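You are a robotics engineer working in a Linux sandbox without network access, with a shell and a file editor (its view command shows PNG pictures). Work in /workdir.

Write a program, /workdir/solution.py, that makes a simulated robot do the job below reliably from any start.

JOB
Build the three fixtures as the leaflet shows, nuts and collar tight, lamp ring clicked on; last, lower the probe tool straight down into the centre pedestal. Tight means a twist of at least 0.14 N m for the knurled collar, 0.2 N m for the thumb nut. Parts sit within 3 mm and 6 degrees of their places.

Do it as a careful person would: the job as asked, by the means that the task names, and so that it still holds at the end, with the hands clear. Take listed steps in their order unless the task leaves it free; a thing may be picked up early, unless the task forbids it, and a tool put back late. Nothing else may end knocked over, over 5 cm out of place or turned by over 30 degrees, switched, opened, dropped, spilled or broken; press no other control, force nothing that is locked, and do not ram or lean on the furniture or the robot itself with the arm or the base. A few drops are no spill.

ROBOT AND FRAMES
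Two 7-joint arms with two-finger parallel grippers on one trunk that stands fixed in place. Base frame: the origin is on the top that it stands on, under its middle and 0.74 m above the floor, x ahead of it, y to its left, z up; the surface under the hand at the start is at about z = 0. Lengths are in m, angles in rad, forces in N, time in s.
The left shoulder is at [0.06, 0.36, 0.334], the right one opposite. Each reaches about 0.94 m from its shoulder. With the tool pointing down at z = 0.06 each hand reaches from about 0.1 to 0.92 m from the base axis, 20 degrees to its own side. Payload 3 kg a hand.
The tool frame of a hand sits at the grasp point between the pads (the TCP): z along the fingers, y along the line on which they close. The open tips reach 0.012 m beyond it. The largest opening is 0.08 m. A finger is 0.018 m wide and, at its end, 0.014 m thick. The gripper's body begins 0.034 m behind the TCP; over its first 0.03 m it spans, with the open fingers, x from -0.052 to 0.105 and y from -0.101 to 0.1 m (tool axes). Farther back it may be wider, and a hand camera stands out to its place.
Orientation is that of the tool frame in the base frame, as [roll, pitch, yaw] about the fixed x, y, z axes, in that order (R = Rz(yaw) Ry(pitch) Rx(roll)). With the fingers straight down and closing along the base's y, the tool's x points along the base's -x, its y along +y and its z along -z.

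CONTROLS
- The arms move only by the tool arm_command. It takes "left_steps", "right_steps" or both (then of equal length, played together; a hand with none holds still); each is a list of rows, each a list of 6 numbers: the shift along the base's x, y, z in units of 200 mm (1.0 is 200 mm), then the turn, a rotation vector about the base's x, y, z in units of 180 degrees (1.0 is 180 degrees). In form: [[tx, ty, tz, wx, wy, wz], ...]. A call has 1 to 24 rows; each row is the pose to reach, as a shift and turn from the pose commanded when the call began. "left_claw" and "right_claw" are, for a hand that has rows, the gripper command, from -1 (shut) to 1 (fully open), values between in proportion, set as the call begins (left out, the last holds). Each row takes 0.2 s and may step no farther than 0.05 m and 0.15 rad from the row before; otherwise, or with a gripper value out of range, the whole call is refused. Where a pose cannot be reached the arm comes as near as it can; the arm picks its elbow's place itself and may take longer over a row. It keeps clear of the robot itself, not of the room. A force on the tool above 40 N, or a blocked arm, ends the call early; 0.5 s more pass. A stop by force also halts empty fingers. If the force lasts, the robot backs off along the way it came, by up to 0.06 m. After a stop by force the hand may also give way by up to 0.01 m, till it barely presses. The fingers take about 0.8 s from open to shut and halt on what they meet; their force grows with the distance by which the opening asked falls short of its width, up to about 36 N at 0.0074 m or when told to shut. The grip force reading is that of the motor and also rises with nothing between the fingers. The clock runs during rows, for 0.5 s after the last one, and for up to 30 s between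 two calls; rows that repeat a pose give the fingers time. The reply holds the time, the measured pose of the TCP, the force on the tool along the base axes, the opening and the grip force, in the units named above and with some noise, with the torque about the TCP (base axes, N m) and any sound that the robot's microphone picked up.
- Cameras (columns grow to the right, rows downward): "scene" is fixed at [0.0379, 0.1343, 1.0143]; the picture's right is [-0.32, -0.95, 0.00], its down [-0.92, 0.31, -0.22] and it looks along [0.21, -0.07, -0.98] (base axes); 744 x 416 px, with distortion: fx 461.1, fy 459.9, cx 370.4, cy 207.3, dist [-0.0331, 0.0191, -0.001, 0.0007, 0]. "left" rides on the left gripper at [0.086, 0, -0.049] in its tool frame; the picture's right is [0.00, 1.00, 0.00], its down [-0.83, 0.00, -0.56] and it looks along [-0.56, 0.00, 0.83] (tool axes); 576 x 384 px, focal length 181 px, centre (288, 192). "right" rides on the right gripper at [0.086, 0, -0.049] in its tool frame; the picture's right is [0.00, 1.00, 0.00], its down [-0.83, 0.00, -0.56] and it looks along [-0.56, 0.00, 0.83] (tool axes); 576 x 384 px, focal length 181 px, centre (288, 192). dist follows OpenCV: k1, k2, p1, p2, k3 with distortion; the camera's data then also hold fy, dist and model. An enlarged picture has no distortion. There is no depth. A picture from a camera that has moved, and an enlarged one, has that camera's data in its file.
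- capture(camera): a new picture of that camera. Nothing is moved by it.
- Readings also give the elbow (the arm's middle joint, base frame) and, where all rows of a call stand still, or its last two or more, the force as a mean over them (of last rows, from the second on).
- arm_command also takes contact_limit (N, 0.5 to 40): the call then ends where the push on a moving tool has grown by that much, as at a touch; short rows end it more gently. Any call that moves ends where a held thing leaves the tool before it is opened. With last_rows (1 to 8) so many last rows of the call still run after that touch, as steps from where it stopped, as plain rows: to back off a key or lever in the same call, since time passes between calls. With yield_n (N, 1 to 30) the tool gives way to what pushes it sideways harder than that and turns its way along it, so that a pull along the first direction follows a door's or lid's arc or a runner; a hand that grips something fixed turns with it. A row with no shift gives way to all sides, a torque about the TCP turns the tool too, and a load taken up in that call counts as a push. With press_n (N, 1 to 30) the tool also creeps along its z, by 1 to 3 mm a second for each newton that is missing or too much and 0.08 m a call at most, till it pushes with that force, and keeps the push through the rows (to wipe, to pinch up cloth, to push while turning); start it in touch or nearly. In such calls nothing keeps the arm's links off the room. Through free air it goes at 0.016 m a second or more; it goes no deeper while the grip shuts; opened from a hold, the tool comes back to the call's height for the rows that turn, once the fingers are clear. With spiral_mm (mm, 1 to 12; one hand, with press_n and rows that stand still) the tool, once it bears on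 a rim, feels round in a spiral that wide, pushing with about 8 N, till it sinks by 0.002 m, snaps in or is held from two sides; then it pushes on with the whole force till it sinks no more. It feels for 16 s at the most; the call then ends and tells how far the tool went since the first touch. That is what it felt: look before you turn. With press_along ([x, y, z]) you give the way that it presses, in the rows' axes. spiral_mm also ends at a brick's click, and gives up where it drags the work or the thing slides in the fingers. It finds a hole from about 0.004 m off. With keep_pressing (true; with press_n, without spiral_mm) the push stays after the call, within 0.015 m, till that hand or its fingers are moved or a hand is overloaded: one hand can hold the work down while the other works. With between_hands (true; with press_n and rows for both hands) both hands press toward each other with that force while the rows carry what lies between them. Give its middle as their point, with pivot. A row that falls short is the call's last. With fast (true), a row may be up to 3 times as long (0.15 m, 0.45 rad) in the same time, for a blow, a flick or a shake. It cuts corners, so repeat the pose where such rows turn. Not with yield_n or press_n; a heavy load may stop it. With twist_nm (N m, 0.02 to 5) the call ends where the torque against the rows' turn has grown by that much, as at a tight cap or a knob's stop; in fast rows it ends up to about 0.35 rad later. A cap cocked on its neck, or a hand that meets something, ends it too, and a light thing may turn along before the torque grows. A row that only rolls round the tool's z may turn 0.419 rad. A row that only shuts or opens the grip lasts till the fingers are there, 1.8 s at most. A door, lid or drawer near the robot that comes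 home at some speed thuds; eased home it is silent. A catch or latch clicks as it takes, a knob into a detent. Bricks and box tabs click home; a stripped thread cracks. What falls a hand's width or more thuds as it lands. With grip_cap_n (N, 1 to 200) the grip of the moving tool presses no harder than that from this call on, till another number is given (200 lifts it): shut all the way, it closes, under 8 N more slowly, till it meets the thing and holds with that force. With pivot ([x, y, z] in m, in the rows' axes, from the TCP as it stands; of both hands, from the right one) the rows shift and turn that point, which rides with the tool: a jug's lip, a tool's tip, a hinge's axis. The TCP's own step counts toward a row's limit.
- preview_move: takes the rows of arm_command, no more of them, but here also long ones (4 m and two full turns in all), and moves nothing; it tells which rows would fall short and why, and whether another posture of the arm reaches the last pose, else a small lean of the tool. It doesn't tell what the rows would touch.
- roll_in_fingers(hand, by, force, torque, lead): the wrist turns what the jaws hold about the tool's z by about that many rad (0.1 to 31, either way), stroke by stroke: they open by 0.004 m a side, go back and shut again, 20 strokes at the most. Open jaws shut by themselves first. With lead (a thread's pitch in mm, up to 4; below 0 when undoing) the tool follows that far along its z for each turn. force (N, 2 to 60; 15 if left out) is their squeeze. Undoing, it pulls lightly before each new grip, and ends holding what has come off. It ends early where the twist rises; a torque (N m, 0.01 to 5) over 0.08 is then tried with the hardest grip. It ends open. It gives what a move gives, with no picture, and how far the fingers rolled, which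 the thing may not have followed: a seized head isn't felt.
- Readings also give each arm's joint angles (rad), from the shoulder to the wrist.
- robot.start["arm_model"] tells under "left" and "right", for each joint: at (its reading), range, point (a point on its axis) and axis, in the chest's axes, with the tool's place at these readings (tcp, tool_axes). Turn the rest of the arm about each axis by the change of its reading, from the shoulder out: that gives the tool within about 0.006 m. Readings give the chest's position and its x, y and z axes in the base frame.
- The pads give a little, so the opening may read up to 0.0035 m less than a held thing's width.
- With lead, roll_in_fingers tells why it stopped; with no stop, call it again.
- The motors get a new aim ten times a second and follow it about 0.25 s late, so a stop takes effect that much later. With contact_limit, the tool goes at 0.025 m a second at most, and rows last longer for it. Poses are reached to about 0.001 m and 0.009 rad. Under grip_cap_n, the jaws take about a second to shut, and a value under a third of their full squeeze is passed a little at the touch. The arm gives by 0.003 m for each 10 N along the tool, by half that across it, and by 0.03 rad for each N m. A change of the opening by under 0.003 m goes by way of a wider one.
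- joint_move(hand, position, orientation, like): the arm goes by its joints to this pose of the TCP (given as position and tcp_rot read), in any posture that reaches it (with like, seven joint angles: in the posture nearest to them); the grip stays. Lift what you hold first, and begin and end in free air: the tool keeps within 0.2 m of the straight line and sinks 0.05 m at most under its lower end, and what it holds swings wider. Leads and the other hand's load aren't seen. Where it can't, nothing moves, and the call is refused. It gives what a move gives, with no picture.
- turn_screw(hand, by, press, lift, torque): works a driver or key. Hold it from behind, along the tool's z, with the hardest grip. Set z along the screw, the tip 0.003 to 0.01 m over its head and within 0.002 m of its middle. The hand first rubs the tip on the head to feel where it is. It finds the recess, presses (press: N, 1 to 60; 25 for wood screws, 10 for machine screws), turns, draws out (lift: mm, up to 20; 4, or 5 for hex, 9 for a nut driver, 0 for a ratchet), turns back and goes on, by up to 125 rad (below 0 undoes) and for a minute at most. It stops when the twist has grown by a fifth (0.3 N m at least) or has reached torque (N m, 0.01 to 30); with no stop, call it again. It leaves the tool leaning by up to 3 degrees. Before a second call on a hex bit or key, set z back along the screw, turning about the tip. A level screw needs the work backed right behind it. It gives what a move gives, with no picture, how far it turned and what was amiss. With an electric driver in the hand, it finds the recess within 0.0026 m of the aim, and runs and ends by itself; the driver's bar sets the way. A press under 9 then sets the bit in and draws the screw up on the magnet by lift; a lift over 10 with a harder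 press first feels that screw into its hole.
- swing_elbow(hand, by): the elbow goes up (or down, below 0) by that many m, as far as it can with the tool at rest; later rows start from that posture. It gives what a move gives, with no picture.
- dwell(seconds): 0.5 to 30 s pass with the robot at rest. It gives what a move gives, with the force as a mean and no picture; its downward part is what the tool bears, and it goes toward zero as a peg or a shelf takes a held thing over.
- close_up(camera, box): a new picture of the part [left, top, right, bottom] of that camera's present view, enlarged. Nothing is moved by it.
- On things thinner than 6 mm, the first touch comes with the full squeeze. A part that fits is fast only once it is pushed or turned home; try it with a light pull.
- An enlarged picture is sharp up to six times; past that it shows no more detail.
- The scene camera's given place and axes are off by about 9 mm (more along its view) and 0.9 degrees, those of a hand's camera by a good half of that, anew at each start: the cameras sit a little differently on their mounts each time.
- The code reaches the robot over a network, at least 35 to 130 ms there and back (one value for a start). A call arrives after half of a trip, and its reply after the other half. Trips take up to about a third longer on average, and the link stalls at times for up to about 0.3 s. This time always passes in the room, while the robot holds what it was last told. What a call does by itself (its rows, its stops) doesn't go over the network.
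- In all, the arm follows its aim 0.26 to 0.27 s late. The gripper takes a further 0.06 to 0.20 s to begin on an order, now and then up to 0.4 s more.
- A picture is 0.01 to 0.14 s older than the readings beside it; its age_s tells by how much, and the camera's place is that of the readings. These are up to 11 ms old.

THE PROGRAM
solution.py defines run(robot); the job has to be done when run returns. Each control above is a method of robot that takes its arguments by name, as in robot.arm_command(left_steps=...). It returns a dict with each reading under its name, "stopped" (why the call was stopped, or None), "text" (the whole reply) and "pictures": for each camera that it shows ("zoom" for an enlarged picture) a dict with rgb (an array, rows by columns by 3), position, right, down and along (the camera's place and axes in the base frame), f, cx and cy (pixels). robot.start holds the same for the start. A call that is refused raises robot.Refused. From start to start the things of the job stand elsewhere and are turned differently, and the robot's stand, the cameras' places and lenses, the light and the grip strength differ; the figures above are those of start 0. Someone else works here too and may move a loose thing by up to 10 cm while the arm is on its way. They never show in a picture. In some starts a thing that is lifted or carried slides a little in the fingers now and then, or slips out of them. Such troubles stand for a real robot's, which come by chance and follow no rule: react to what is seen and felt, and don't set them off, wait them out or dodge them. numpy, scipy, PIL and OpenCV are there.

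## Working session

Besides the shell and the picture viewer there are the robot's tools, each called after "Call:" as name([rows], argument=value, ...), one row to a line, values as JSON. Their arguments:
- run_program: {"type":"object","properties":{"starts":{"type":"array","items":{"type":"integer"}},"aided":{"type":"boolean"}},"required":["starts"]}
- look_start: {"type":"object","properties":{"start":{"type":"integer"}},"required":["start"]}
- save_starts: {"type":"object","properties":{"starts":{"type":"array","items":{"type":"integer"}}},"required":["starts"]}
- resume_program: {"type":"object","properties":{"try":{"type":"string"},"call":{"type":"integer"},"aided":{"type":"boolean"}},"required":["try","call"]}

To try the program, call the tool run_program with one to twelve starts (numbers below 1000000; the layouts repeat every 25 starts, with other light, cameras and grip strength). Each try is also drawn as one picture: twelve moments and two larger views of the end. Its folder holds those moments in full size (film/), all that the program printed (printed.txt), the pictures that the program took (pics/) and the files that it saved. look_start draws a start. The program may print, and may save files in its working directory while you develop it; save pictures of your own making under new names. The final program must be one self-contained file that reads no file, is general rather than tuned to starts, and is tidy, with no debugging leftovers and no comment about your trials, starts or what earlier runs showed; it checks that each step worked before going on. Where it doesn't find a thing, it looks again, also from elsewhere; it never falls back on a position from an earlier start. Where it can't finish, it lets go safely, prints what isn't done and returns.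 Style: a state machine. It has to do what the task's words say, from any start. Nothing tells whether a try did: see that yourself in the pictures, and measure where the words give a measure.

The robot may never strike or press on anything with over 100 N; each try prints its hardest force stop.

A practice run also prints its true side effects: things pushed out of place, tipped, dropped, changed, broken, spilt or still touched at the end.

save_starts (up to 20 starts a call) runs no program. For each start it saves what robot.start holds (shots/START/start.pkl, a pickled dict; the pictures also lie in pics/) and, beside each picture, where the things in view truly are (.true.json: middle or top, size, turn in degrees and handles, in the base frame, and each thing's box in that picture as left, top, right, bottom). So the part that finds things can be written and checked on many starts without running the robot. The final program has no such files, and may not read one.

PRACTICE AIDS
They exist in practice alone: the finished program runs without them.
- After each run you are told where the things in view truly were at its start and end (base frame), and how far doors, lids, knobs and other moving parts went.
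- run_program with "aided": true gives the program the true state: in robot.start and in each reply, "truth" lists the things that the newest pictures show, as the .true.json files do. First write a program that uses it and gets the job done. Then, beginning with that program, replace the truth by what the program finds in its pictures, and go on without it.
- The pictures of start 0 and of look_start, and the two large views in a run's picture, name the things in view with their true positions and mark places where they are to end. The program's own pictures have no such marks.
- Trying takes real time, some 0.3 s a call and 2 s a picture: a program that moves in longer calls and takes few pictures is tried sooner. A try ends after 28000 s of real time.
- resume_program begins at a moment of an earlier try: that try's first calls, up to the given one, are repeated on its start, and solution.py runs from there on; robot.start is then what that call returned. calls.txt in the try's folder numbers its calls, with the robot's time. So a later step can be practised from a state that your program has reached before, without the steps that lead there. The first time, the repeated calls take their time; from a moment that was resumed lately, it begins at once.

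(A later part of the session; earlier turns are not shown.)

```bash
cd /workdir && ./build.sh && sed -n 275,292p src/g_job.py && cat src/f_plan.py
```

```text
        yield from propped_fits(part, candidates(part, views, zone, 14 * MM), views, others)
        for rest in part.rests[1:]:
            yield from propped_fits(part, easiest(chain(*(lying_candidates(part, rest, view) for view in views))), views, others)
        for point in strange_spots(part, views, spot, 1.3 * PATCH)[:2]:
            if on_table(point) and all(np.linalg.norm(point - old) > 0.015 for old in self.spots):
                self.spots.append(point)
                yield Fit(self.scene.let_down(part, Pose(point)), LIKELY, 2 * FEWEST)

    def inspect(self):
        """Measures the part from two sides, since it may lie at a slant or the other way round."""
        part, guess, views = self.part, self.scene[self.part], []
        middle = guess.to_world(part.middle)
        for arm, pose in self.scene.viewpoints(part):
            if len(views) == 2 or views and unit((pose * CAMERA).p - middle) @ unit(views[0].camera.p - middle) > np.cos(35 * DEG):
                continue
            if not (self.make_way(arm) or self.travel(arm, pose, opening=0.04 + CLEARANCE)):
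                frame = step_grid((1, 1), (1, 1), 0) @ (pose * CAMERA).R.T * (part.reach + 14 * MM)
                views.append(arm.view(arm.look(middle + frame)))
# ---------------------------------------------------------------- the steps of the leaflet

CLEARANCE = 8 * MM


class Grip(namedtuple("Grip", "pose width")):
    """The hand's pose in a part's frame, and the width that the jaws meet there."""

    def fits(self, opening):
        return -4.5 * MM < opening - self.width < 1.5 * MM


def closing_ways(widths):
    """The hand's yaws at which the jaws fit round a part of these widths, each with the width that they meet."""
    ways = [(way * DEG, widths[way // 90 % len(widths)] * MM) for way in range(0, 360, 15 if len(widths) == 1 else 90)]
    return [(way, width) for way, width in ways if width + CLEARANCE < FULL_OPENING]


def tip_drop(lean):
    """How far the lowest edge of a leaning finger is below the TCP."""
    cos, sin = np.cos(lean), abs(np.sin(lean))
    return max(TIP * cos + 6 * MM * sin, 9 * MM * (cos + sin))


# Where the jaws can meet a part (its own frame): the point between them, the line on which they close,
# the width there, and how far to the side of that point the pads may be.
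Pinch = namedtuple("Pinch", "point across width aside")


class Step:
    """How one part goes onto its host. Places and widths are in mm.

    seat: where the part's foot ends, and entry: the height at which it first meets anything (host's frame).
    tips: where the fingertips hold the part (its own frame); along: how far to either side of that they may be.
    widths: how wide it is there, across v and across u; a round part has one.
    waist: the height at which the other hand holds it to pass it over, and its widths there if they differ.
    brim: the places (u, v) at which that hand can also hold its foot, from above and below.
    thread: how far a screwed part is screwed down, and twist: the torque that it is to hold.
    click: the push that snaps a part on.
    """

    def __init__(self, part, host, seat, entry, tips, widths, waist, along=0, brim=(), thread=0, twist=0.0, click=0.0):
        self.part, self.host, self.thread, self.twist, self.click = part, host, thread * MM, twist, click
        self.seat, self.depth = Pose(np.array(seat) * MM), (entry - seat[2]) * MM
        sideways = sorted({0, -along, along})
        self.holds = [((tips + turn(UP * way)[:, 0] * aside) * MM, way, width) for aside in sideways for way, width in closing_ways(widths)]
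        self.waist = [Pinch((UP * waist[0] + turn(UP * way)[:, 0] * aside) * MM, turn(UP * way)[:, 1], width, 0)
                      for aside in sideways for way, width in closing_ways(waist[1:] or widths)]
        self.waist += [Pinch(np.r_[place, waist[0]] * MM, UP * way, 2 * waist[0] * MM, 0) for place in brim for way in (1, -1)]
        rise = min(max(prism.high for prism in bodies(part.shape) if prism.low < tips[2] * MM) - (tips[2] + 2.5) * MM, 7 * MM)
        self.neck = [Pinch(place + UP * rise, turn(UP * way)[:, 1], width, 0) for place, way, width in self.holds]
        self.ends = [Pinch(part.middle, UP * way, part.height, aside * MM) for way in (1, -1) for aside in (0, -5, 5)
                     if part.size < 15 * MM]

    def grips(self, lean=0.0):
        """Hand poses in the part's frame that hold it from its top."""
        return [Grip(hand_pose(tips + UP * tip_drop(lean), way, lean), width) for tips, way, width in self.holds]

    def grips_from_above(self, pose, pinches, lean):
        """Hand poses in the part's frame that make these pinches on it as it lies at this pose.

        A flat part that leans on something can also be taken by its edges with the jaws level.
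        """
        part, grips = self.part, []
        floor, flat = part.lowest(pose) + 1.2 * MM, part.period and part.height < part.size
        for pinch in pinches:
            across, point = pose.R @ pinch.across, pose.to_world(pinch.point)
            slant = abs(across[2])
            if slant > (0.6 if part.period or abs(pose.R[2, 2]) > 0.5 or pinch.across[2] else 0.14):
                continue
            for line in [across] + [unit(across * [1, 1, 0])] * bool(flat and 0.1 < slant < 0.45):
                along, needed = unit(np.cross(line, UP)), (slant - abs(line[2])) * pinch.width / 2
                depth = min(needed + 7 * MM, point[2] - floor - abs(line[2]) * (pinch.width / 2 + 18 * MM))
                if depth > needed:
                    hand = Pose(point, np.c_[along, line, np.cross(along, line)]) * hand_pose((pinch.aside, 0, tip_drop(lean) - depth), 0, lean)
                    grips.append(Grip(pose.inv() * hand, pinch.width))
        return grips


STEPS = [
    Step(ROTARY, BASE_PLATE, (-118.2, 0, 12), 37, (0, 0, 2.5), (52, 92), (6,), along=28),
    Step(PEDESTAL, BASE_PLATE, (0, 11, 12), 22, (0, -11, 18), (27.2, 27.2), (2.5, 79.8, 60.8), brim=product((-25, 25), (-31, 0, 31))),
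    Step(NEST, BASE_PLATE, (122, 0, 11.7), 38, (0, 0, 2.5), (51.8, 103.6), (6,), along=34),
    Step(NUTS[0], BASE_PLATE, (-86.2, 0, 24), 37, (0, 0, 8), (24.4,), (12,), thread=6, twist=0.2),
    Step(NUTS[1], BASE_PLATE, (158.7, 0, 24.4), 38, (0, 0, 10.5), (24.4,), (12,), thread=6, twist=0.2),
    Step(CHROME, ROTARY, (-14, 0, 4.2), 12, (0, 0, 20), (19.8,), (6,)),
    Step(STEEL, ROTARY, (-14, 0, 12), 40, (0, 0, 1.2), (37.8, 43.6), (2.5,), along=13),
    Step(CORE, CHROME, (0, 0, 13), 36, (0, 0, 24.5), (17.6,), (6, 13.6)),
    Step(BLUE_RING, CHROME, (0, 0, 12.9), 44, (0, 0, 2.2), (29.8,), (4.5,)),
    Step(CONTACT, PEDESTAL, (0, -11, 10), 39.7, (0, 0, 31), (10.6,), (10,)),
    Step(CELL, PEDESTAL, (0, 25.3, 6.3), 15, (0, 0, 15.5), (14.1,), (0,)),
    Step(BARREL, PEDESTAL, (0, -11, 19.7), 50.5, (0, 0, 44), (17,), (22,)),
    Step(COLLAR, BARREL, (0, 0, 14.3), 62, (0, 0, 6), (27.2,), (6.5,), thread=4, twist=0.14),
    Step(LAMP_RING, BARREL, (0, 0, 55), 62, (0, 0, 2.2), (22.6,), (5,), thread=2, click=20),
    Step(HOUSING, NEST, (-16, 0, 8.6), 12.6, (0, 0, 5.5), (39.8, 61.6), (7,), along=12),
    Step(KEY, CORE, (0, 0, 10.4), 30.8, (0, 0, 47), (21.4, 99), (24, 16.7, 16.7)),
    Step(STYLUS, HOUSING, (16, 5, 1.8), 14.4, (0, 0, 55), (20.7, 99), (33.5, 14.2, 14.2)),
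    Step(PROBE, LAMP_RING, (0, 0, -24.6), 10, (0, 0, 52), (19.8, 99), (31.5, 12.7, 12.7)),
]


# ---------------------------------------------------------------- planning

HOVER = Pose(UP * 45 * MM)
STAND_OFF = Pose(UP * 70 * MM)
MAST = [box(85, 35, 10, 0, 80), rod(35, 80, 400, u=-20)]
# Where the hands can meet, the lowest places first, and how far their wrists then lean away from the robot.
MEETINGS = [tuple(Pose((x, y, z), turn([0, pitch * DEG, 0])) for z in heights
                  for x, y, pitch in ((0.42, -0.04, 0), (0.4, 0, -20), (0.23, 0, 30), (0.35, 0, 10)))
            for heights in ((0.07, 0.1, 0.13), (0.16, 0.19), (0.24, 0.33))]
Purpose = Enum("Purpose", "SEAT FETCH PASS DRAG")
Plan = namedtuple("Plan", "arm grip goal purpose sequel", defaults=[None])
LEANS = np.array([-25, -15, 0, 15, 25, 35, 40, 45, 50, 55]) * DEG
Route = namedtuple("Route", "up down bow joints_over joints_at_end")


def room(hand, opening, points):
    """The gap between the hand and the nearest of the points, or the table; 20 mm at the most."""
    shape, up, most = gripper(opening), hand.R[2], 0.02
    u, v, half_u, half_v, corner, middle, half_height = np.transpose([prism.measures for prism in shape])
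    lows = hand.p[2] + up @ [u, v, middle] - np.abs(up) @ [half_u + corner, half_v + corner, half_height]
    local = hand.to_local(points[points[:, 2] > lows.min() - 0.2 * MM])
    x, y, z = np.abs(local[:, 0]), np.abs(local[:, 1]), local[:, 2]
    at_fingers = (x < 0.011 + most) & (y < opening / 2 + 0.026 + most) & (z > -TIP - most)
    at_body = (x < 0.125) & (y < 0.125) & (z > 0.034 - most)
    tips = hand.p[2] - tip_drop(np.arctan2(up[0], up[2])) - abs(up[1]) * (opening / 2 + FINGER)
    return min(distance(shape, local[at_fingers | at_body]).min(initial=most), lows[:-2].min(), most if tips > -3 * MM else tips)


def part_room(kind, pose, points):
    """The gap between a part and the nearest of the points; 30 mm at the most."""
    return distance(kind.shape, pose.to_local(nearby(points, pose.to_world(kind.middle), kind.reach + 0.03))).min(initial=0.03)


def same_hold(kind, a, b):
    """Whether two grips differ only by a turn after which the part looks the same."""
    return np.allclose(a.pose.p, b.pose.p) and (not kind.period or abs(wrap(a.pose.yaw - b.pose.yaw, kind.period)) < DEG)


def hands_fit(giver, taker):
    """Whether one hand can close on a part that the other holds, and the other then let go."""
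    for moving, still in ((taker, giver), (giver, taker)):
        points = still.pose.to_world(skin(gripper(still.width - MM)))
        for back, opening in ((0, 0), (0, CLEARANCE), (0.01, CLEARANCE), (0.025, CLEARANCE)):
            if distance(gripper(moving.width + opening), (moving.pose * Pose(UP * back)).to_local(points)).min() < 0.2 * MM:
                return False
    return True


class Scene:
    """Where the things were last seen, and the ways between them."""

    def __init__(self, arms):
        self.arms, self.things = arms, {}
        self.fittings = [rod(*size, *arm.base[:2] / MM) for arm in arms for size in ((103, 0, 98), (96, 98, 160))] + MAST
        self.columns = skin(self.fittings, 8 * MM)

    def __getitem__(self, kind):
        return self.things[kind].pose

    def __setitem__(self, kind, pose):
        self.things[kind] = Thing(kind, pose)

    def others(self, *kinds):
        return [thing for kind, thing in self.things.items() if kind not in kinds]

    def obstacles(self, *kinds, near=None):
        """Points on the arms' bases and on all things but these."""
        points = np.vstack([self.columns] + [thing.points for thing in self.others(*kinds)])
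        return points if near is None else nearby(points, near, 0.21)

    def blockers(self, kind, point):
        """The things that may hide a part of this one."""
        return [(thing.pose, thing.kind.shape) for thing in self.others(kind, LEAFLET)
                if np.linalg.norm(thing.pose.p - point) < thing.kind.size + kind.reach + 0.06]

    def over_plate(self, point):
        return distance(BASE_PLATE.shape[:1], self[BASE_PLATE].to_local(point * [1, 1, 0] + UP * 6 * MM)) < 0

    def let_down(self, kind, pose):
        """Where a thing at this pose comes to lie, on the table or on the base plate."""
        middle = pose.to_world(kind.middle)
        return kind.at_rest(pose).shifted(np.r_[middle[:2], BASE_PLATE.face * self.over_plate(middle)])

    def seat(self, step):
        return Pose.level((self[step.host] * step.seat).p, self[BASE_PLATE].yaw)

    def clearance(self, opening, load=None):
        """A test of whether a hand pose is well clear of all things. load: a kind and its pose in the hand."""
        points = self.obstacles(*load[:1] if load else ())

        def clear(hand):
            close = nearby(points, hand.to_world(UP * 0.1), 0.24)
            if load and min(part_room(load[0], hand * load[1], close), load[0].lowest(hand * load[1])) < 12 * MM:
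                return False
            return room(hand.shifted(-UP * 0.012), opening, close) > 3 * MM

        return clear

    def hazard(self, kind, ways):
        """How risky it is to carry a part along each of the ways (rows of points): by length, height and what is underneath."""
        things = [(self.columns, 2, 0.07), (self.things[LEAFLET].points, 8, 0.1)]
        things += [(thing.points, 1, 0.06) for thing in self.others(kind, BASE_PLATE, LEAFLET)]
        crowd = sum(weight * np.maximum(1 - cKDTree(points[:, :2]).query(ways[..., :2], distance_upper_bound=berth)[0] / berth, 0)
                    for points, weight, berth in things)
        rate = 0.5 + crowd + ways[..., 2] / 0.1 + 3 * (np.abs(ways[..., 1]) > 0.5)
        return (rate[:, 1:] * np.linalg.norm(np.diff(ways, axis=1), axis=-1)).sum(1)

    def route(self, arm, start, joints, path, opening, load=None, bows=(0,)):
        """The lowest and safest clear way from the start to the path: up, across by the joints, then down.

        bows: by how much the way across may bend to the side.
        """
        side = np.cross(UP, path[0].p - start.p)
        bows = [unit(side + 1e-9) * bow for bow in bows if abs(bow) <= np.linalg.norm(side) / 2]
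        clear, points = self.clearance(opening, load), self.obstacles(*load[:1] if load else ())
        best, least = None, np.inf

        def ascent(pose, height):
            """Back along the fingers first, then straight up."""
            backed = pose * Pose(UP * min(max(height - pose.p[2], 0) / max(pose.R[2, 2], 0.5), 0.05))
            return [backed, backed.shifted(UP * max(height - backed.p[2], 0))]

        def passable(hands, bow):
            return all(clear(hand) and arm.apart(hand) > min(arm.apart(start), 0) - 0.02 and (not bow.any() or arm.slack(hand) > 0)
                       for k in (2, 4, 3, 1) for hand in hands[k:-1:4])

        for height in np.arange(min(start.p[2], path[0].p[2]), 0.4, 0.012):
            up, down = ascent(start, height), ascent(path[0], height)[::-1] + path[:1]
            if min(room(pose, opening, nearby(points, pose.p, 0.3)) for pose in (down[0], down[2])) < 0:
                break
            if not (clear(up[1]) and clear(down[0])):
                continue
            first, arrival = arm.chain.follow(joints, arm.trace([start] + up)), arm.posture(down + path[1:])
            if first is None or not arrival:
                continue
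            ways = arm.ways(first, arrival[0], int(np.abs(arrival[0] - first) @ [40, 40, 30, 30, 15, 15, 7]) + 2, bows)
            risks = self.hazard(load[0], np.array([[hand.p for hand in way] for way in ways])) if bows[1:] else np.zeros(1)
            for k in np.argsort(risks):
                if risks[k] < least and passable(ways[k], bows[k]):
                    best, least = Route(up, down, bows[k], *arrival), risks[k]
            if risks.min() >= least:
                break
        return best

    @staticmethod
    def effort(arm, pose, grip, points):
        """How awkward it is for the arm to take this grip on a part at this pose."""
        hand = pose * grip.pose
        slack = min(arm.slack(hand), arm.slack(hand * HOVER))
        if slack < 0 or hand.tilt > 60 * DEG:
            return np.inf
        gap = np.inf
        for back in (0, 0.015, 0.04):
            gap = min(gap, room(hand * Pose(UP * back), grip.width + CLEARANCE, points))
            if gap < 2 * MM:
                return np.inf
        return ((max(14 * MM - gap, 0) / (4 * MM)) ** 2 + (max(30 * MM - slack, 0) / (12 * MM)) ** 2
                + (arm.roll(hand) / 1.5) ** 2 + (np.linalg.norm(hand.p - arm.base) / 0.4) ** 2 + np.linalg.norm(grip.pose.p[:2]) / 0.012)

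    def viewpoints(self, kind):
        """Arms and hand poses from which to look closely at a thing, the easiest and least obstructed first."""
        spot, rated = Pose(self[kind].to_world(kind.middle)), []
        points, blockers = self.obstacles(near=spot.p), self.blockers(kind, spot.p)
        marks = self.things[kind].points[::len(kind.skin) // 30]
        for arm, way, lean, back in product(self.arms, range(0, 360, 30), (0, 20, 40), (0.06, 0.1)):
            grip = Grip(hand_pose((0, 0, 0), way * DEG, lean * DEG) * Pose(UP * (back + kind.reach / 2)), 0.04)
            effort, eye = self.effort(arm, spot, grip, points), (spot * grip.pose * CAMERA).p
            if effort < np.inf:
                unseen = sum(hidden(marks, eye, pose, shape, 0).mean() for pose, shape in blockers)
                rated.append((effort + 10 * unseen + 100 * back, (arm, spot * grip.pose)))
        return easiest(rated)


class Planner:
    """The ways to get a step's part from where it lies toward its seat."""

    def __init__(self, scene, step):
        self.scene, self.step, self.kind = scene, step, step.part
        self.pose, self.seat = scene[step.part], scene.seat(step)
        self.places = {arm: self.rated(arm, self.seat, step.grips()) for arm in scene.arms}
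        self.meetings = {}

    def plans(self):
        yield from self.assemblies(self.pose)
        rest, picks = self.kind.at_rest(self.pose), easiest(self.picks(self.pose))
        stands = list(islice(self.free_spots(Pose()), 30)) if picks and self.kind not in TOOLS else []
        yield from self.fetches([(arm, grip) for arm, grip in picks if grip.pose.tilt < 60 * DEG], stands)
        if picks and rest.tilt > DEG:
            yield from self.passes(stands)
            yield from self.fetches(picks, list(islice(self.free_spots(rest), 20)))
        recessed = self.kind in (NEST, HOUSING) and self.pose.tilt < 5 * DEG
        for fingers in (self.presses, self.pushers) if recessed else (self.pushers, self.presses):
            yield from self.drags(fingers)

    def rated(self, arm, pose, grips):
        """Those of the grips that the arm can take on the part at this pose, each with its effort."""
        points = self.scene.obstacles(self.kind, near=pose.p)
        rated = [(self.scene.effort(arm, pose, grip, points), grip) for grip in grips]
        return [(effort, grip) for effort, grip in rated if effort < np.inf]

    def picks(self, pose, passable=False):
        """Rated pairs of an arm and a grip, upright or leaning, that take the part at this pose."""
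        step, kind = self.step, self.kind
        for lean in LEANS:
            if passable:
                grips = [grip for grip in step.grips_from_above(pose, step.waist, lean) if grip.pose.tilt > 85 * DEG]
            else:
                grips = step.grips_from_above(pose, step.waist + step.neck + step.ends, lean) if pose.tilt > 5 * DEG else []
                grips += step.grips(lean)
            for arm in self.scene.arms:
                for effort, grip in self.rated(arm, pose, grips):
                    if room(grip.pose.shifted(UP), grip.width + CLEARANCE, kind.skin + UP) > MM:
                        yield effort + ((pose * grip.pose).tilt / (20 * DEG)) ** 2, (arm, grip)

    def seating(self, arm, grip, yaw):
        """The effort and the plan by which the arm seats the part that it holds, its hand turning from this yaw; or None."""
        ends = [(effort + 0.2 * abs(wrap((self.seat * end.pose).yaw - yaw)), end.pose)
                for effort, end in self.places[arm] if same_hold(self.kind, end, grip)]
        effort, end = min(ends, key=lambda rated: rated[0], default=(0, None))
        return end and (effort, Plan(arm, grip, self.seat * end * grip.pose.inv(), Purpose.SEAT))

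    def assemblies(self, pose):
        """Ways to take the part from this pose straight to its seat, the easiest first."""
        plans = []
        for arm in self.scene.arms:
            for effort, grip in self.rated(arm, pose, self.step.grips()) if self.places[arm] else ():
                seating = self.seating(arm, grip, (pose * grip.pose).yaw)
                plans += [(effort + seating[0], seating[1])] if seating else []
        return easiest(plans)

    def free_spots(self, rest):
        """Places on the table from which the part, lying in this way, can go on; the safest to get to first."""
        scene, kind, upright = self.scene, self.kind, rest.tilt < DEG
        spots = step_grid((0.15, 0.025), (0.475, 0.025), 0) + [0.29, 0, 0]
        spots = spots[cKDTree(scene.obstacles(kind)[:, :2]).query(spots[:, :2])[0] > min(kind.reach, 0.03) + 0.022]
        yaws = np.array([0, 2, -2, 4, 1, -1, 3, -3]) * np.pi / 4
        if upright:
            yaws = scene[BASE_PLATE].yaw + yaws[:4 if kind.period else 1]
        risks = [scene.hazard(kind, np.linspace(end.p * [1, 1, 0], spots, 15, axis=1)) for end in (self.pose, self.seat)]
        for spot in spots[np.argsort(1.5 * risks[0] + risks[1])]:
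            for goal in (Pose.level(spot, yaw) * rest for yaw in yaws):
                if (min(np.linalg.norm(spot - arm.base) for arm in scene.arms) > 0.335
                        and part_room(kind, goal, scene.obstacles(kind, near=spot)) > 18 * MM
                        and (self.assemblies(goal) if upright else any(
                            effort < 14 and any(self.hand_overs(arm, grip, MEETINGS)) for effort, (arm, grip) in self.picks(goal, True)))):
                    yield goal

    def set_down(self, arm, grip, spots):
        """A plan to put the held part on the first of the spots that suits the grip, or None."""
        for spot in spots:
            turns = [0.0]
            if not self.kind.period and spot.tilt < DEG:
                turns = self.pose.yaw - spot.yaw + arm.bearing(spot.p) - arm.bearing(self.pose.p) + np.array([0, 1, -1, 2]) * np.pi / 2
            for goal in (spot * Pose.level((0, 0, 0), yaw) for yaw in turns):
                if any(effort < 14 for effort, _ in self.rated(arm, goal.shifted(UP * 4 * MM), [grip])):
                    return Plan(arm, grip, goal, Purpose.FETCH)
        return None

    def fetches(self, picks, spots):
        """Ways to lift an awkward part to a free spot."""
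        return filter(None, (self.set_down(arm, grip, spots) for arm, grip in picks))

    def meeting(self, holds, places):
        """The part's pose at the first of the places where both arms reach their grips, or None. holds: (arm, grip) twice."""
        (giver, given), (taker, taken) = holds
        half = np.arccos(np.clip(given.pose.R[:, 2] @ taken.pose.R[:, 2], -1, 1)) / 2
        slant, wanted = turn([-taker.side * half, 0, 0]), turn([-giver.side * half, 0, 0])[:, 2]
        stances = [Pose((0, 0, 0), slant @ turn(UP * roll * DEG)) * taken.pose.inv() for roll in range(0, 360, 30)]
        stances = easiest((-wanted @ (pose * given.pose).R[:, 2], pose) for pose in stances if wanted @ (pose * given.pose).R[:, 2] > 0.9)
        clear = {arm: self.scene.clearance(grip.width + CLEARANCE, (self.kind, grip.pose.inv())) for arm, grip in holds}
        for pose in (place * stance for place in places for stance in stances):
            paths = {arm: [pose * grip.pose * STAND_OFF, pose * grip.pose] for arm, grip in holds}
            hands = [(arm, hand) for arm, path in paths.items() for hand in path[::-1]]
            if (all(arm.slack(hand) > 0 for arm, hand in hands) and all(clear[arm](hand) for arm, hand in hands)
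                    and all(arm.posture(path) for arm, path in paths.items())):
                return pose
        return None

    def hand_overs(self, giver, given, levels):
        """The other arm's grips on the top of the part that this arm holds, each with the part's pose as they meet."""
        taker = self.scene.arms[giver is self.scene.arms[0]]
        for level, taken in product(levels, self.step.grips()):
            if self.kind.period or not 0.14 < abs(taken.pose.R[:, 1] @ given.pose.R[:, 1]) < 0.99:
                relation = given.pose.inv() * taken.pose
                key = giver, level, taken.width, *np.round(np.r_[relation.p / (2 * MM), relation.R.flat / np.array(0.1)])
                if key not in self.meetings:
                    pose = hands_fit(given, taken) and self.meeting(((giver, given), (taker, taken)), level)
                    self.meetings[key] = pose and pose * given.pose
                if self.meetings[key] and (self.kind not in TOOLS or self.seating(taker, taken, 0)):
                    yield taker, taken, self.meetings[key] * given.pose.inv()

    def passes(self, stands):
        """Ways to pick up a toppled part and pass it to the other hand, which takes it by its top; the lowest first."""
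        for level, (giver, given) in product(MEETINGS, easiest(self.picks(self.pose, passable=True))):
            for taker, taken, meeting in self.hand_overs(giver, given, [level]):
                seating = self.kind is not CORE and self.seating(taker, taken, (meeting * taken.pose).yaw)
                sequel = seating[1] if seating else self.set_down(taker, taken, stands)
                if sequel:
                    yield Plan(giver, given, meeting, Purpose.PASS, sequel)

    def presses(self, ahead):
        """Rated arms, poses and openings that set the edge of the shut fingertips on the part, to catch in its recesses."""
        kind, thing = self.kind, self.scene.things[self.kind]
        column = UP * np.arange(kind.reach, -kind.reach, -0.5 * MM)[:, None] + thing.pose.to_world(kind.middle)
        for behind in (0, 0.008, -0.008):
            depth = distance(kind.shape, thing.pose.to_local(column - ahead * behind))
            spot = column[np.argmax(depth < 0)] - ahead * behind
            for arm, roll, lean in product(self.scene.arms, np.arange(-180, 180, 30) * DEG, LEANS) if depth.min() < -2 * MM else ():
                hand = hand_pose(spot, arm.bearing(spot) + roll, lean) * Pose((-7.5 * MM * np.sign(lean), 0, 11 * MM))
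                if arm.slack(hand) > 0 and room(hand.shifted(UP * 3 * MM), 0, thing.points) > 0:
                    yield abs(behind) / 0.004, (arm, hand.shifted(-UP * 4 * MM), 0)

    def pushers(self, ahead):
        """Rated arms, poses and openings that put the side of a finger right behind the part as it is to go ahead."""
        points, middle, side = self.scene.things[self.kind].points, self.pose.to_world(self.kind.middle), np.cross(UP, ahead)
        in_line = points[np.abs((points - middle) @ side) < 8 * MM]
        back = (middle + ahead * (((in_line - middle) @ ahead).min() - 5 * MM)) * [1, 1, 0]
        faces = ((0, FINGER), (FULL_OPENING, -FULL_OPENING / 2), (FULL_OPENING, FULL_OPENING / 2 + FINGER))
        low, high = in_line[:, 2].min(), in_line[:, 2].max()
        rises = [rise * MM for rise in (2, 4, 8, 14) if rise * MM < high - low - 2.5 * MM]
        for arm, way, lean, (opening, face), rise in product(self.scene.arms, (side, -side), LEANS, faces, rises):
            tip = back - ahead * face + way * 2.5 * MM * np.sign(lean) + UP * (low + rise)
            hand = hand_pose(tip + UP * (tip_drop(lean) + 1.5 * MM), np.arctan2(way[1], way[0]), lean)
            if arm.slack(hand) > 0 and room(hand, opening, points) > MM:
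                yield rise / 0.004, (arm, hand, opening)

    def drags(self, fingers):
        """Ways to slide a part that cannot be gripped to a place where it can, with the fingers set on in that manner."""
        scene, pose, kind = self.scene, self.pose, self.kind
        points, others = scene.obstacles(kind, near=pose.p), np.vstack([thing.points for thing in scene.others(kind)])
        tree = cKDTree(others[others[:, 2] > kind.lowest(pose) + 2 * MM])
        outward = min(scene.arms, key=lambda arm: np.linalg.norm(pose.p - arm.base)).bearing(pose.p)

        def crowding(offset):
            return np.count_nonzero(tree.query(scene.things[kind].points + offset, distance_upper_bound=6 * MM)[0] < np.inf)

        @lru_cache(maxsize=None)
        def starts(way):
            return easiest((effort + abs(arm.roll(hand)) + hand.tilt + 12 * np.linalg.norm(hand.p - arm.base), (arm, hand, opening))
                           for effort, (arm, hand, opening) in fingers(turn(UP * way)[:, 0]) if room(hand, opening, points) > 2 * MM)

        for length, way in product((0.06, 0.08, 0.04, 0.1, 0.13, 0.16), outward + np.array(sorted(range(-180, 180, 15), key=abs)) * DEG):
            shift = turn(UP * way)[:, 0] * length
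            lane, goal = np.linspace(0, 1, 9)[1:, None] * shift, pose.shifted(shift)
            if crowding(shift) or max(map(crowding, lane)) > crowding(0):
                continue
            plans = (Plan(arm, Grip(pose.inv() * hand, opening - CLEARANCE), goal, Purpose.DRAG) for arm, hand, opening in starts(way)
                     if all(arm.slack(moved) > 0 and room(moved, opening, points) > 2 * MM for moved in map(hand.shifted, lane)))
            plans = list(islice(plans, 2))
            if plans and any(effort < 14 for effort, _ in self.picks(scene.let_down(kind, goal))):
                yield from plans
```

Call:
run_program(starts=[7,6])

```text
start 7: the program ran to its end; ended at 939 s after 264 calls; force stops 0; side effects: none; picture: runs/038_start7/film.png
truly, at the start (base frame, m): rotary base middle [0.267, 0.237, 0.009], turned -90.0 degrees; steel plate middle [0.347, 0.206, 0.011], turned -91.0 degrees; chrome barrel middle [0.405, 0.288, 0.022], turned -90.0 degrees; blue ring middle [0.144, 0.238, 0.005], turned -102.0 degrees; brass core middle [0.405, 0.246, 0.02], turned -90.0 degrees; trial key tool middle [0.405, -0.325, 0.056], turned -90.0 degrees; pedestal block middle [0.293, -0.416, 0.02], turned -111.0 degrees; green cell middle [0.311, 0.366, 0.013], turned -97.0 degrees; spring contact middle [0.405, 0.204, 0.024], turned -90.0 degrees; pedestal barrel middle [0.405, 0.162, 0.035], turned -90.0 degrees; trial probe tool middle [0.405, -0.269, 0.047], turned -90.0 degrees; nest base middle [0.185, -0.333, 0.006], turned -84.0 degrees; reader housing middle [0.319, -0.294, 0.007], turned -96.0 degrees; trial stylus tool middle [0.405, -0.381, 0.047], turned -90.0 degrees; knurled collar middle [0.322, 0.32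, 0.007], turned -55.0 degrees; lamp ring middle [0.179, 0.384, 0.005], turned -117.0 degrees
truly, at the end (base frame, m): rotary base middle [0.31, 0.068, 0.021], turned -90.0 degrees; steel plate middle [0.347, 0.206, 0.011], turned -91.0 degrees; chrome barrel middle [0.405, 0.288, 0.022], turned -90.0 degrees; blue ring middle [0.144, 0.238, 0.005], turned -102.0 degrees; brass core middle [0.405, 0.246, 0.02], turned -90.0 degrees; trial key tool middle [0.405, -0.325, 0.056], turned -90.0 degrees; pedestal block middle [0.321, -0.05, 0.032], turned -90.0 degrees; green cell middle [0.311, 0.366, 0.013], turned -97.0 degrees; spring contact middle [0.405, 0.204, 0.024], turned -90.0 degrees; pedestal barrel middle [0.405, 0.162, 0.035], turned -90.0 degrees; trial probe tool middle [0.405, -0.269, 0.047], turned -90.0 degrees; nest base middle [0.31, -0.172, 0.018], turned -90.0 degrees; reader housing middle [0.319, -0.294, 0.007], turned -96.0 degrees; trial stylus tool middle [0.405, -0.381, 0.047], turned -90.0 degrees; knurled collar middle [0.322, 0.32, 0.007], turned -55.0 degrees; lamp ring middle [0.179, 0.384, 0.005], turned -117.0 degrees
first thumb nut: it is not where it was
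second thumb nut: there is no way to grip it
second thumb nut: there is no way to grip it
second thumb nut: there is no way to grip it
second thumb nut: there is no way to grip it
Stopped at the second thumb nut: there is no way to grip it.
Not done: second thumb nut, chrome barrel, steel plate, brass core, blue ring, spring contact, green cell, pedestal barrel, knurled collar, lamp ring, reader housing, key tool, stylus tool, probe tool

start 6: the program ran to its end; ended at 2016 s after 704 calls; force stops 0; side effects: none; picture: runs/038_start6/film.png
truly, at the start (base frame, m): rotary base middle [0.225, 0.217, 0.009], turned -88.0 degrees; steel plate middle [0.313, 0.253, 0.004], turned -88.0 degrees; chrome barrel middle [0.405, 0.288, 0.022], turned -90.0 degrees; blue ring middle [0.16, 0.289, 0.005], turned -98.0 degrees; brass core middle [0.405, 0.246, 0.02], turned -90.0 degrees; trial key tool middle [0.405, -0.325, 0.056], turned -90.0 degrees; pedestal block middle [0.267, -0.447, 0.02], turned -103.0 degrees; green cell middle [0.289, 0.409, 0.013], turned -95.0 degrees; spring contact middle [0.405, 0.204, 0.024], turned -90.0 degrees; pedestal barrel middle [0.405, 0.162, 0.035], turned -90.0 degrees; trial probe tool middle [0.405, -0.269, 0.047], turned -90.0 degrees; nest base middle [0.205, -0.29, 0.006], turned -70.0 degrees; reader housing middle [0.328, -0.347, 0.007], turned -74.0 degrees; trial stylus tool middle [0.405, -0.381, 0.047], turned -90.0 degrees; knurled collar middle [0.348, 0.326, 0.007], turned -96.0 degrees; lamp ring middle [0.352, 0.387, 0.005], turned -118.0 degrees
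truly, at the end (base frame, m): rotary base middle [0.31, 0.068, 0.021], turned -90.0 degrees; steel plate middle [0.31, 0.081, 0.027], turned -90.0 degrees; chrome barrel middle [0.31, 0.081, 0.034], turned -89.0 degrees; blue ring middle [0.311, 0.081, 0.034], turned -112.0 degrees; brass core middle [0.31, 0.081, 0.045], turned -92.0 degrees; trial key tool middle [0.31, 0.081, 0.07], turned -90.0 degrees; pedestal block middle [0.321, -0.05, 0.032], turned -89.0 degrees; green cell middle [0.346, -0.05, 0.031], turned 131.0 degrees; spring contact middle [0.31, -0.05, 0.042], turned -80.0 degrees; pedestal barrel middle [0.31, -0.05, 0.063], turned -89.0 degrees; trial probe tool middle [0.311, -0.051, 0.094], turned -90.0 degrees; nest base middle [0.31, -0.172, 0.018], turned -90.0 degrees; reader housing middle [0.31, -0.155, 0.028], turned -90.0 degrees; trial stylus tool middle [0.315, -0.172, 0.057], turned -90.0 degrees; knurled collar middle [0.31, -0.05, 0.053], turned -80.0 degrees; lamp ring middle [0.31, -0.05, 0.092], turned -58.0 degrees
first thumb nut: it is not where it was
```

```bash
cd /workdir && cat ls1 lq lg; ./ls1 runs/038_start7 | tail -60
```

```text
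#!/bin/bash
# one line per step: what happened
python3 - "$@" <<'E'
import re,sys
for d in sys.argv[1:]:
    print('==',d); cur=None; out=''; ns=0
    for l in open(d+'/log.txt'):
        m=re.match(r'S(\d+) #(\d+) (\w+) (.*?) real (\d+) ?(.*)',l)
        if m:
            if m[3]!='SEARCH' and ns: out+=' search×%d'%ns; ns=0
            if m[3]=='NEXT_STEP': out+='\nS%s %ss %s:'%(m[1],m[5],m[4])
            elif m[3]=='APPROACH': out+=' %s%s'%(m[6].split()[-1].lower(),m[6][0].upper())
            elif m[3]=='SEARCH': ns+=1
            elif m[3]=='INSPECT': out+=' insp'
            elif m[3]=='GIVE_UP': out+=' GIVEUP(S%s)'%m[1]
        elif 'DROP' in l: out+=' DROP(%s)'%','.join('%.0f'%float(x) for x in re.findall(r'-?[\d.]+',l))
        elif l.startswith('PRINT') and 'Not done' not in l and 'Stopped' not in l: out+=' [%s]'%re.sub(r'it |the ','',l.split(': ',1)[1].strip())[:22]
        elif 'passed its limit' in l: out+=' 40N!'
        elif 'spiral' in l: out+=' spiral'
        elif 'REFUSED' in l: out+=' refused'
        elif 'Traceback' in l: out+=' CRASH'
    print('\n'.join(x for x in out.split('\n') if x and not re.fullmatch(r'S\d+ \d+s [a-z ]*:( insp)?( fetch[LR])?( seat[LR])?',x)))
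E
#!/bin/bash
# lq dir [from-pattern] [n] : compact log from the first line that matches
W=${W:-210} ./lg $1 | grep -vE "FIT.*sup (0.[89]|1)" | sed -E 's/grip \([^)]*\) //; s/stop row [0-9]+: //; s/([0-9]\.[0-9]{2})[0-9]{5,}/\1/g; s/the force on the tool passed its limit at 40 N.*/40N!/' | sed -n "/${2:-S}/,\$p" | head -${3:-40}
#!/bin/bash
# compact log of the newest (or given) try
d=${1:-$(ls -d runs/*_start* | tail -1)}; grep -E "^S[0-9]+ #[0-9]+ (APPROACH|RELEASE|SEARCH|GIVE|DRAG|INSPECT)|^  \*|FIT|slid|PRINT|Trace|Error|File|preview [lr]" $d/log.txt | sed -E "s/'//g; s/contact_limit/cl/; s/ T\[[^]]*\]//; s/ q\[[^]]*\]//; s/ real [0-9]+//" | grep -vE "cl: 6. -> [^|]*\] *$" | cut -c1-${W:-260}
== runs/038_start7
S30 197s nest base: dragR search×2 insp dragR search×2 insp fetchL seatL
S58 353s first thumb nut: seatL [is not where was] search×2 insp seatL
S74 832s second thumb nut: fetchR fetchR fetchR fetchR fetchR fetchR fetchR fetchR fetchR fetchR fetchR fetchR fetchR fetchR fetchR fetchR fetchR fetchR fetchR fetchR fetchR fetchR fetchR fetchR fetchR fetchR fetchR fetchR fetchR fetchR fetchR fetchR fetchR fetchR fetchR fetchR fetchR fetchR fetchR fetchR fetchR fetchR fetchR fetchR fetchR fetchR dragR dragR dragR dragR dragR dragR dragR dragR dragR dragR dragR dragR dragR dragR [there is no way to gri] insp [there is no way to gri] insp [there is no way to gri] insp [there is no way to gri] GIVEUP(S202)
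```

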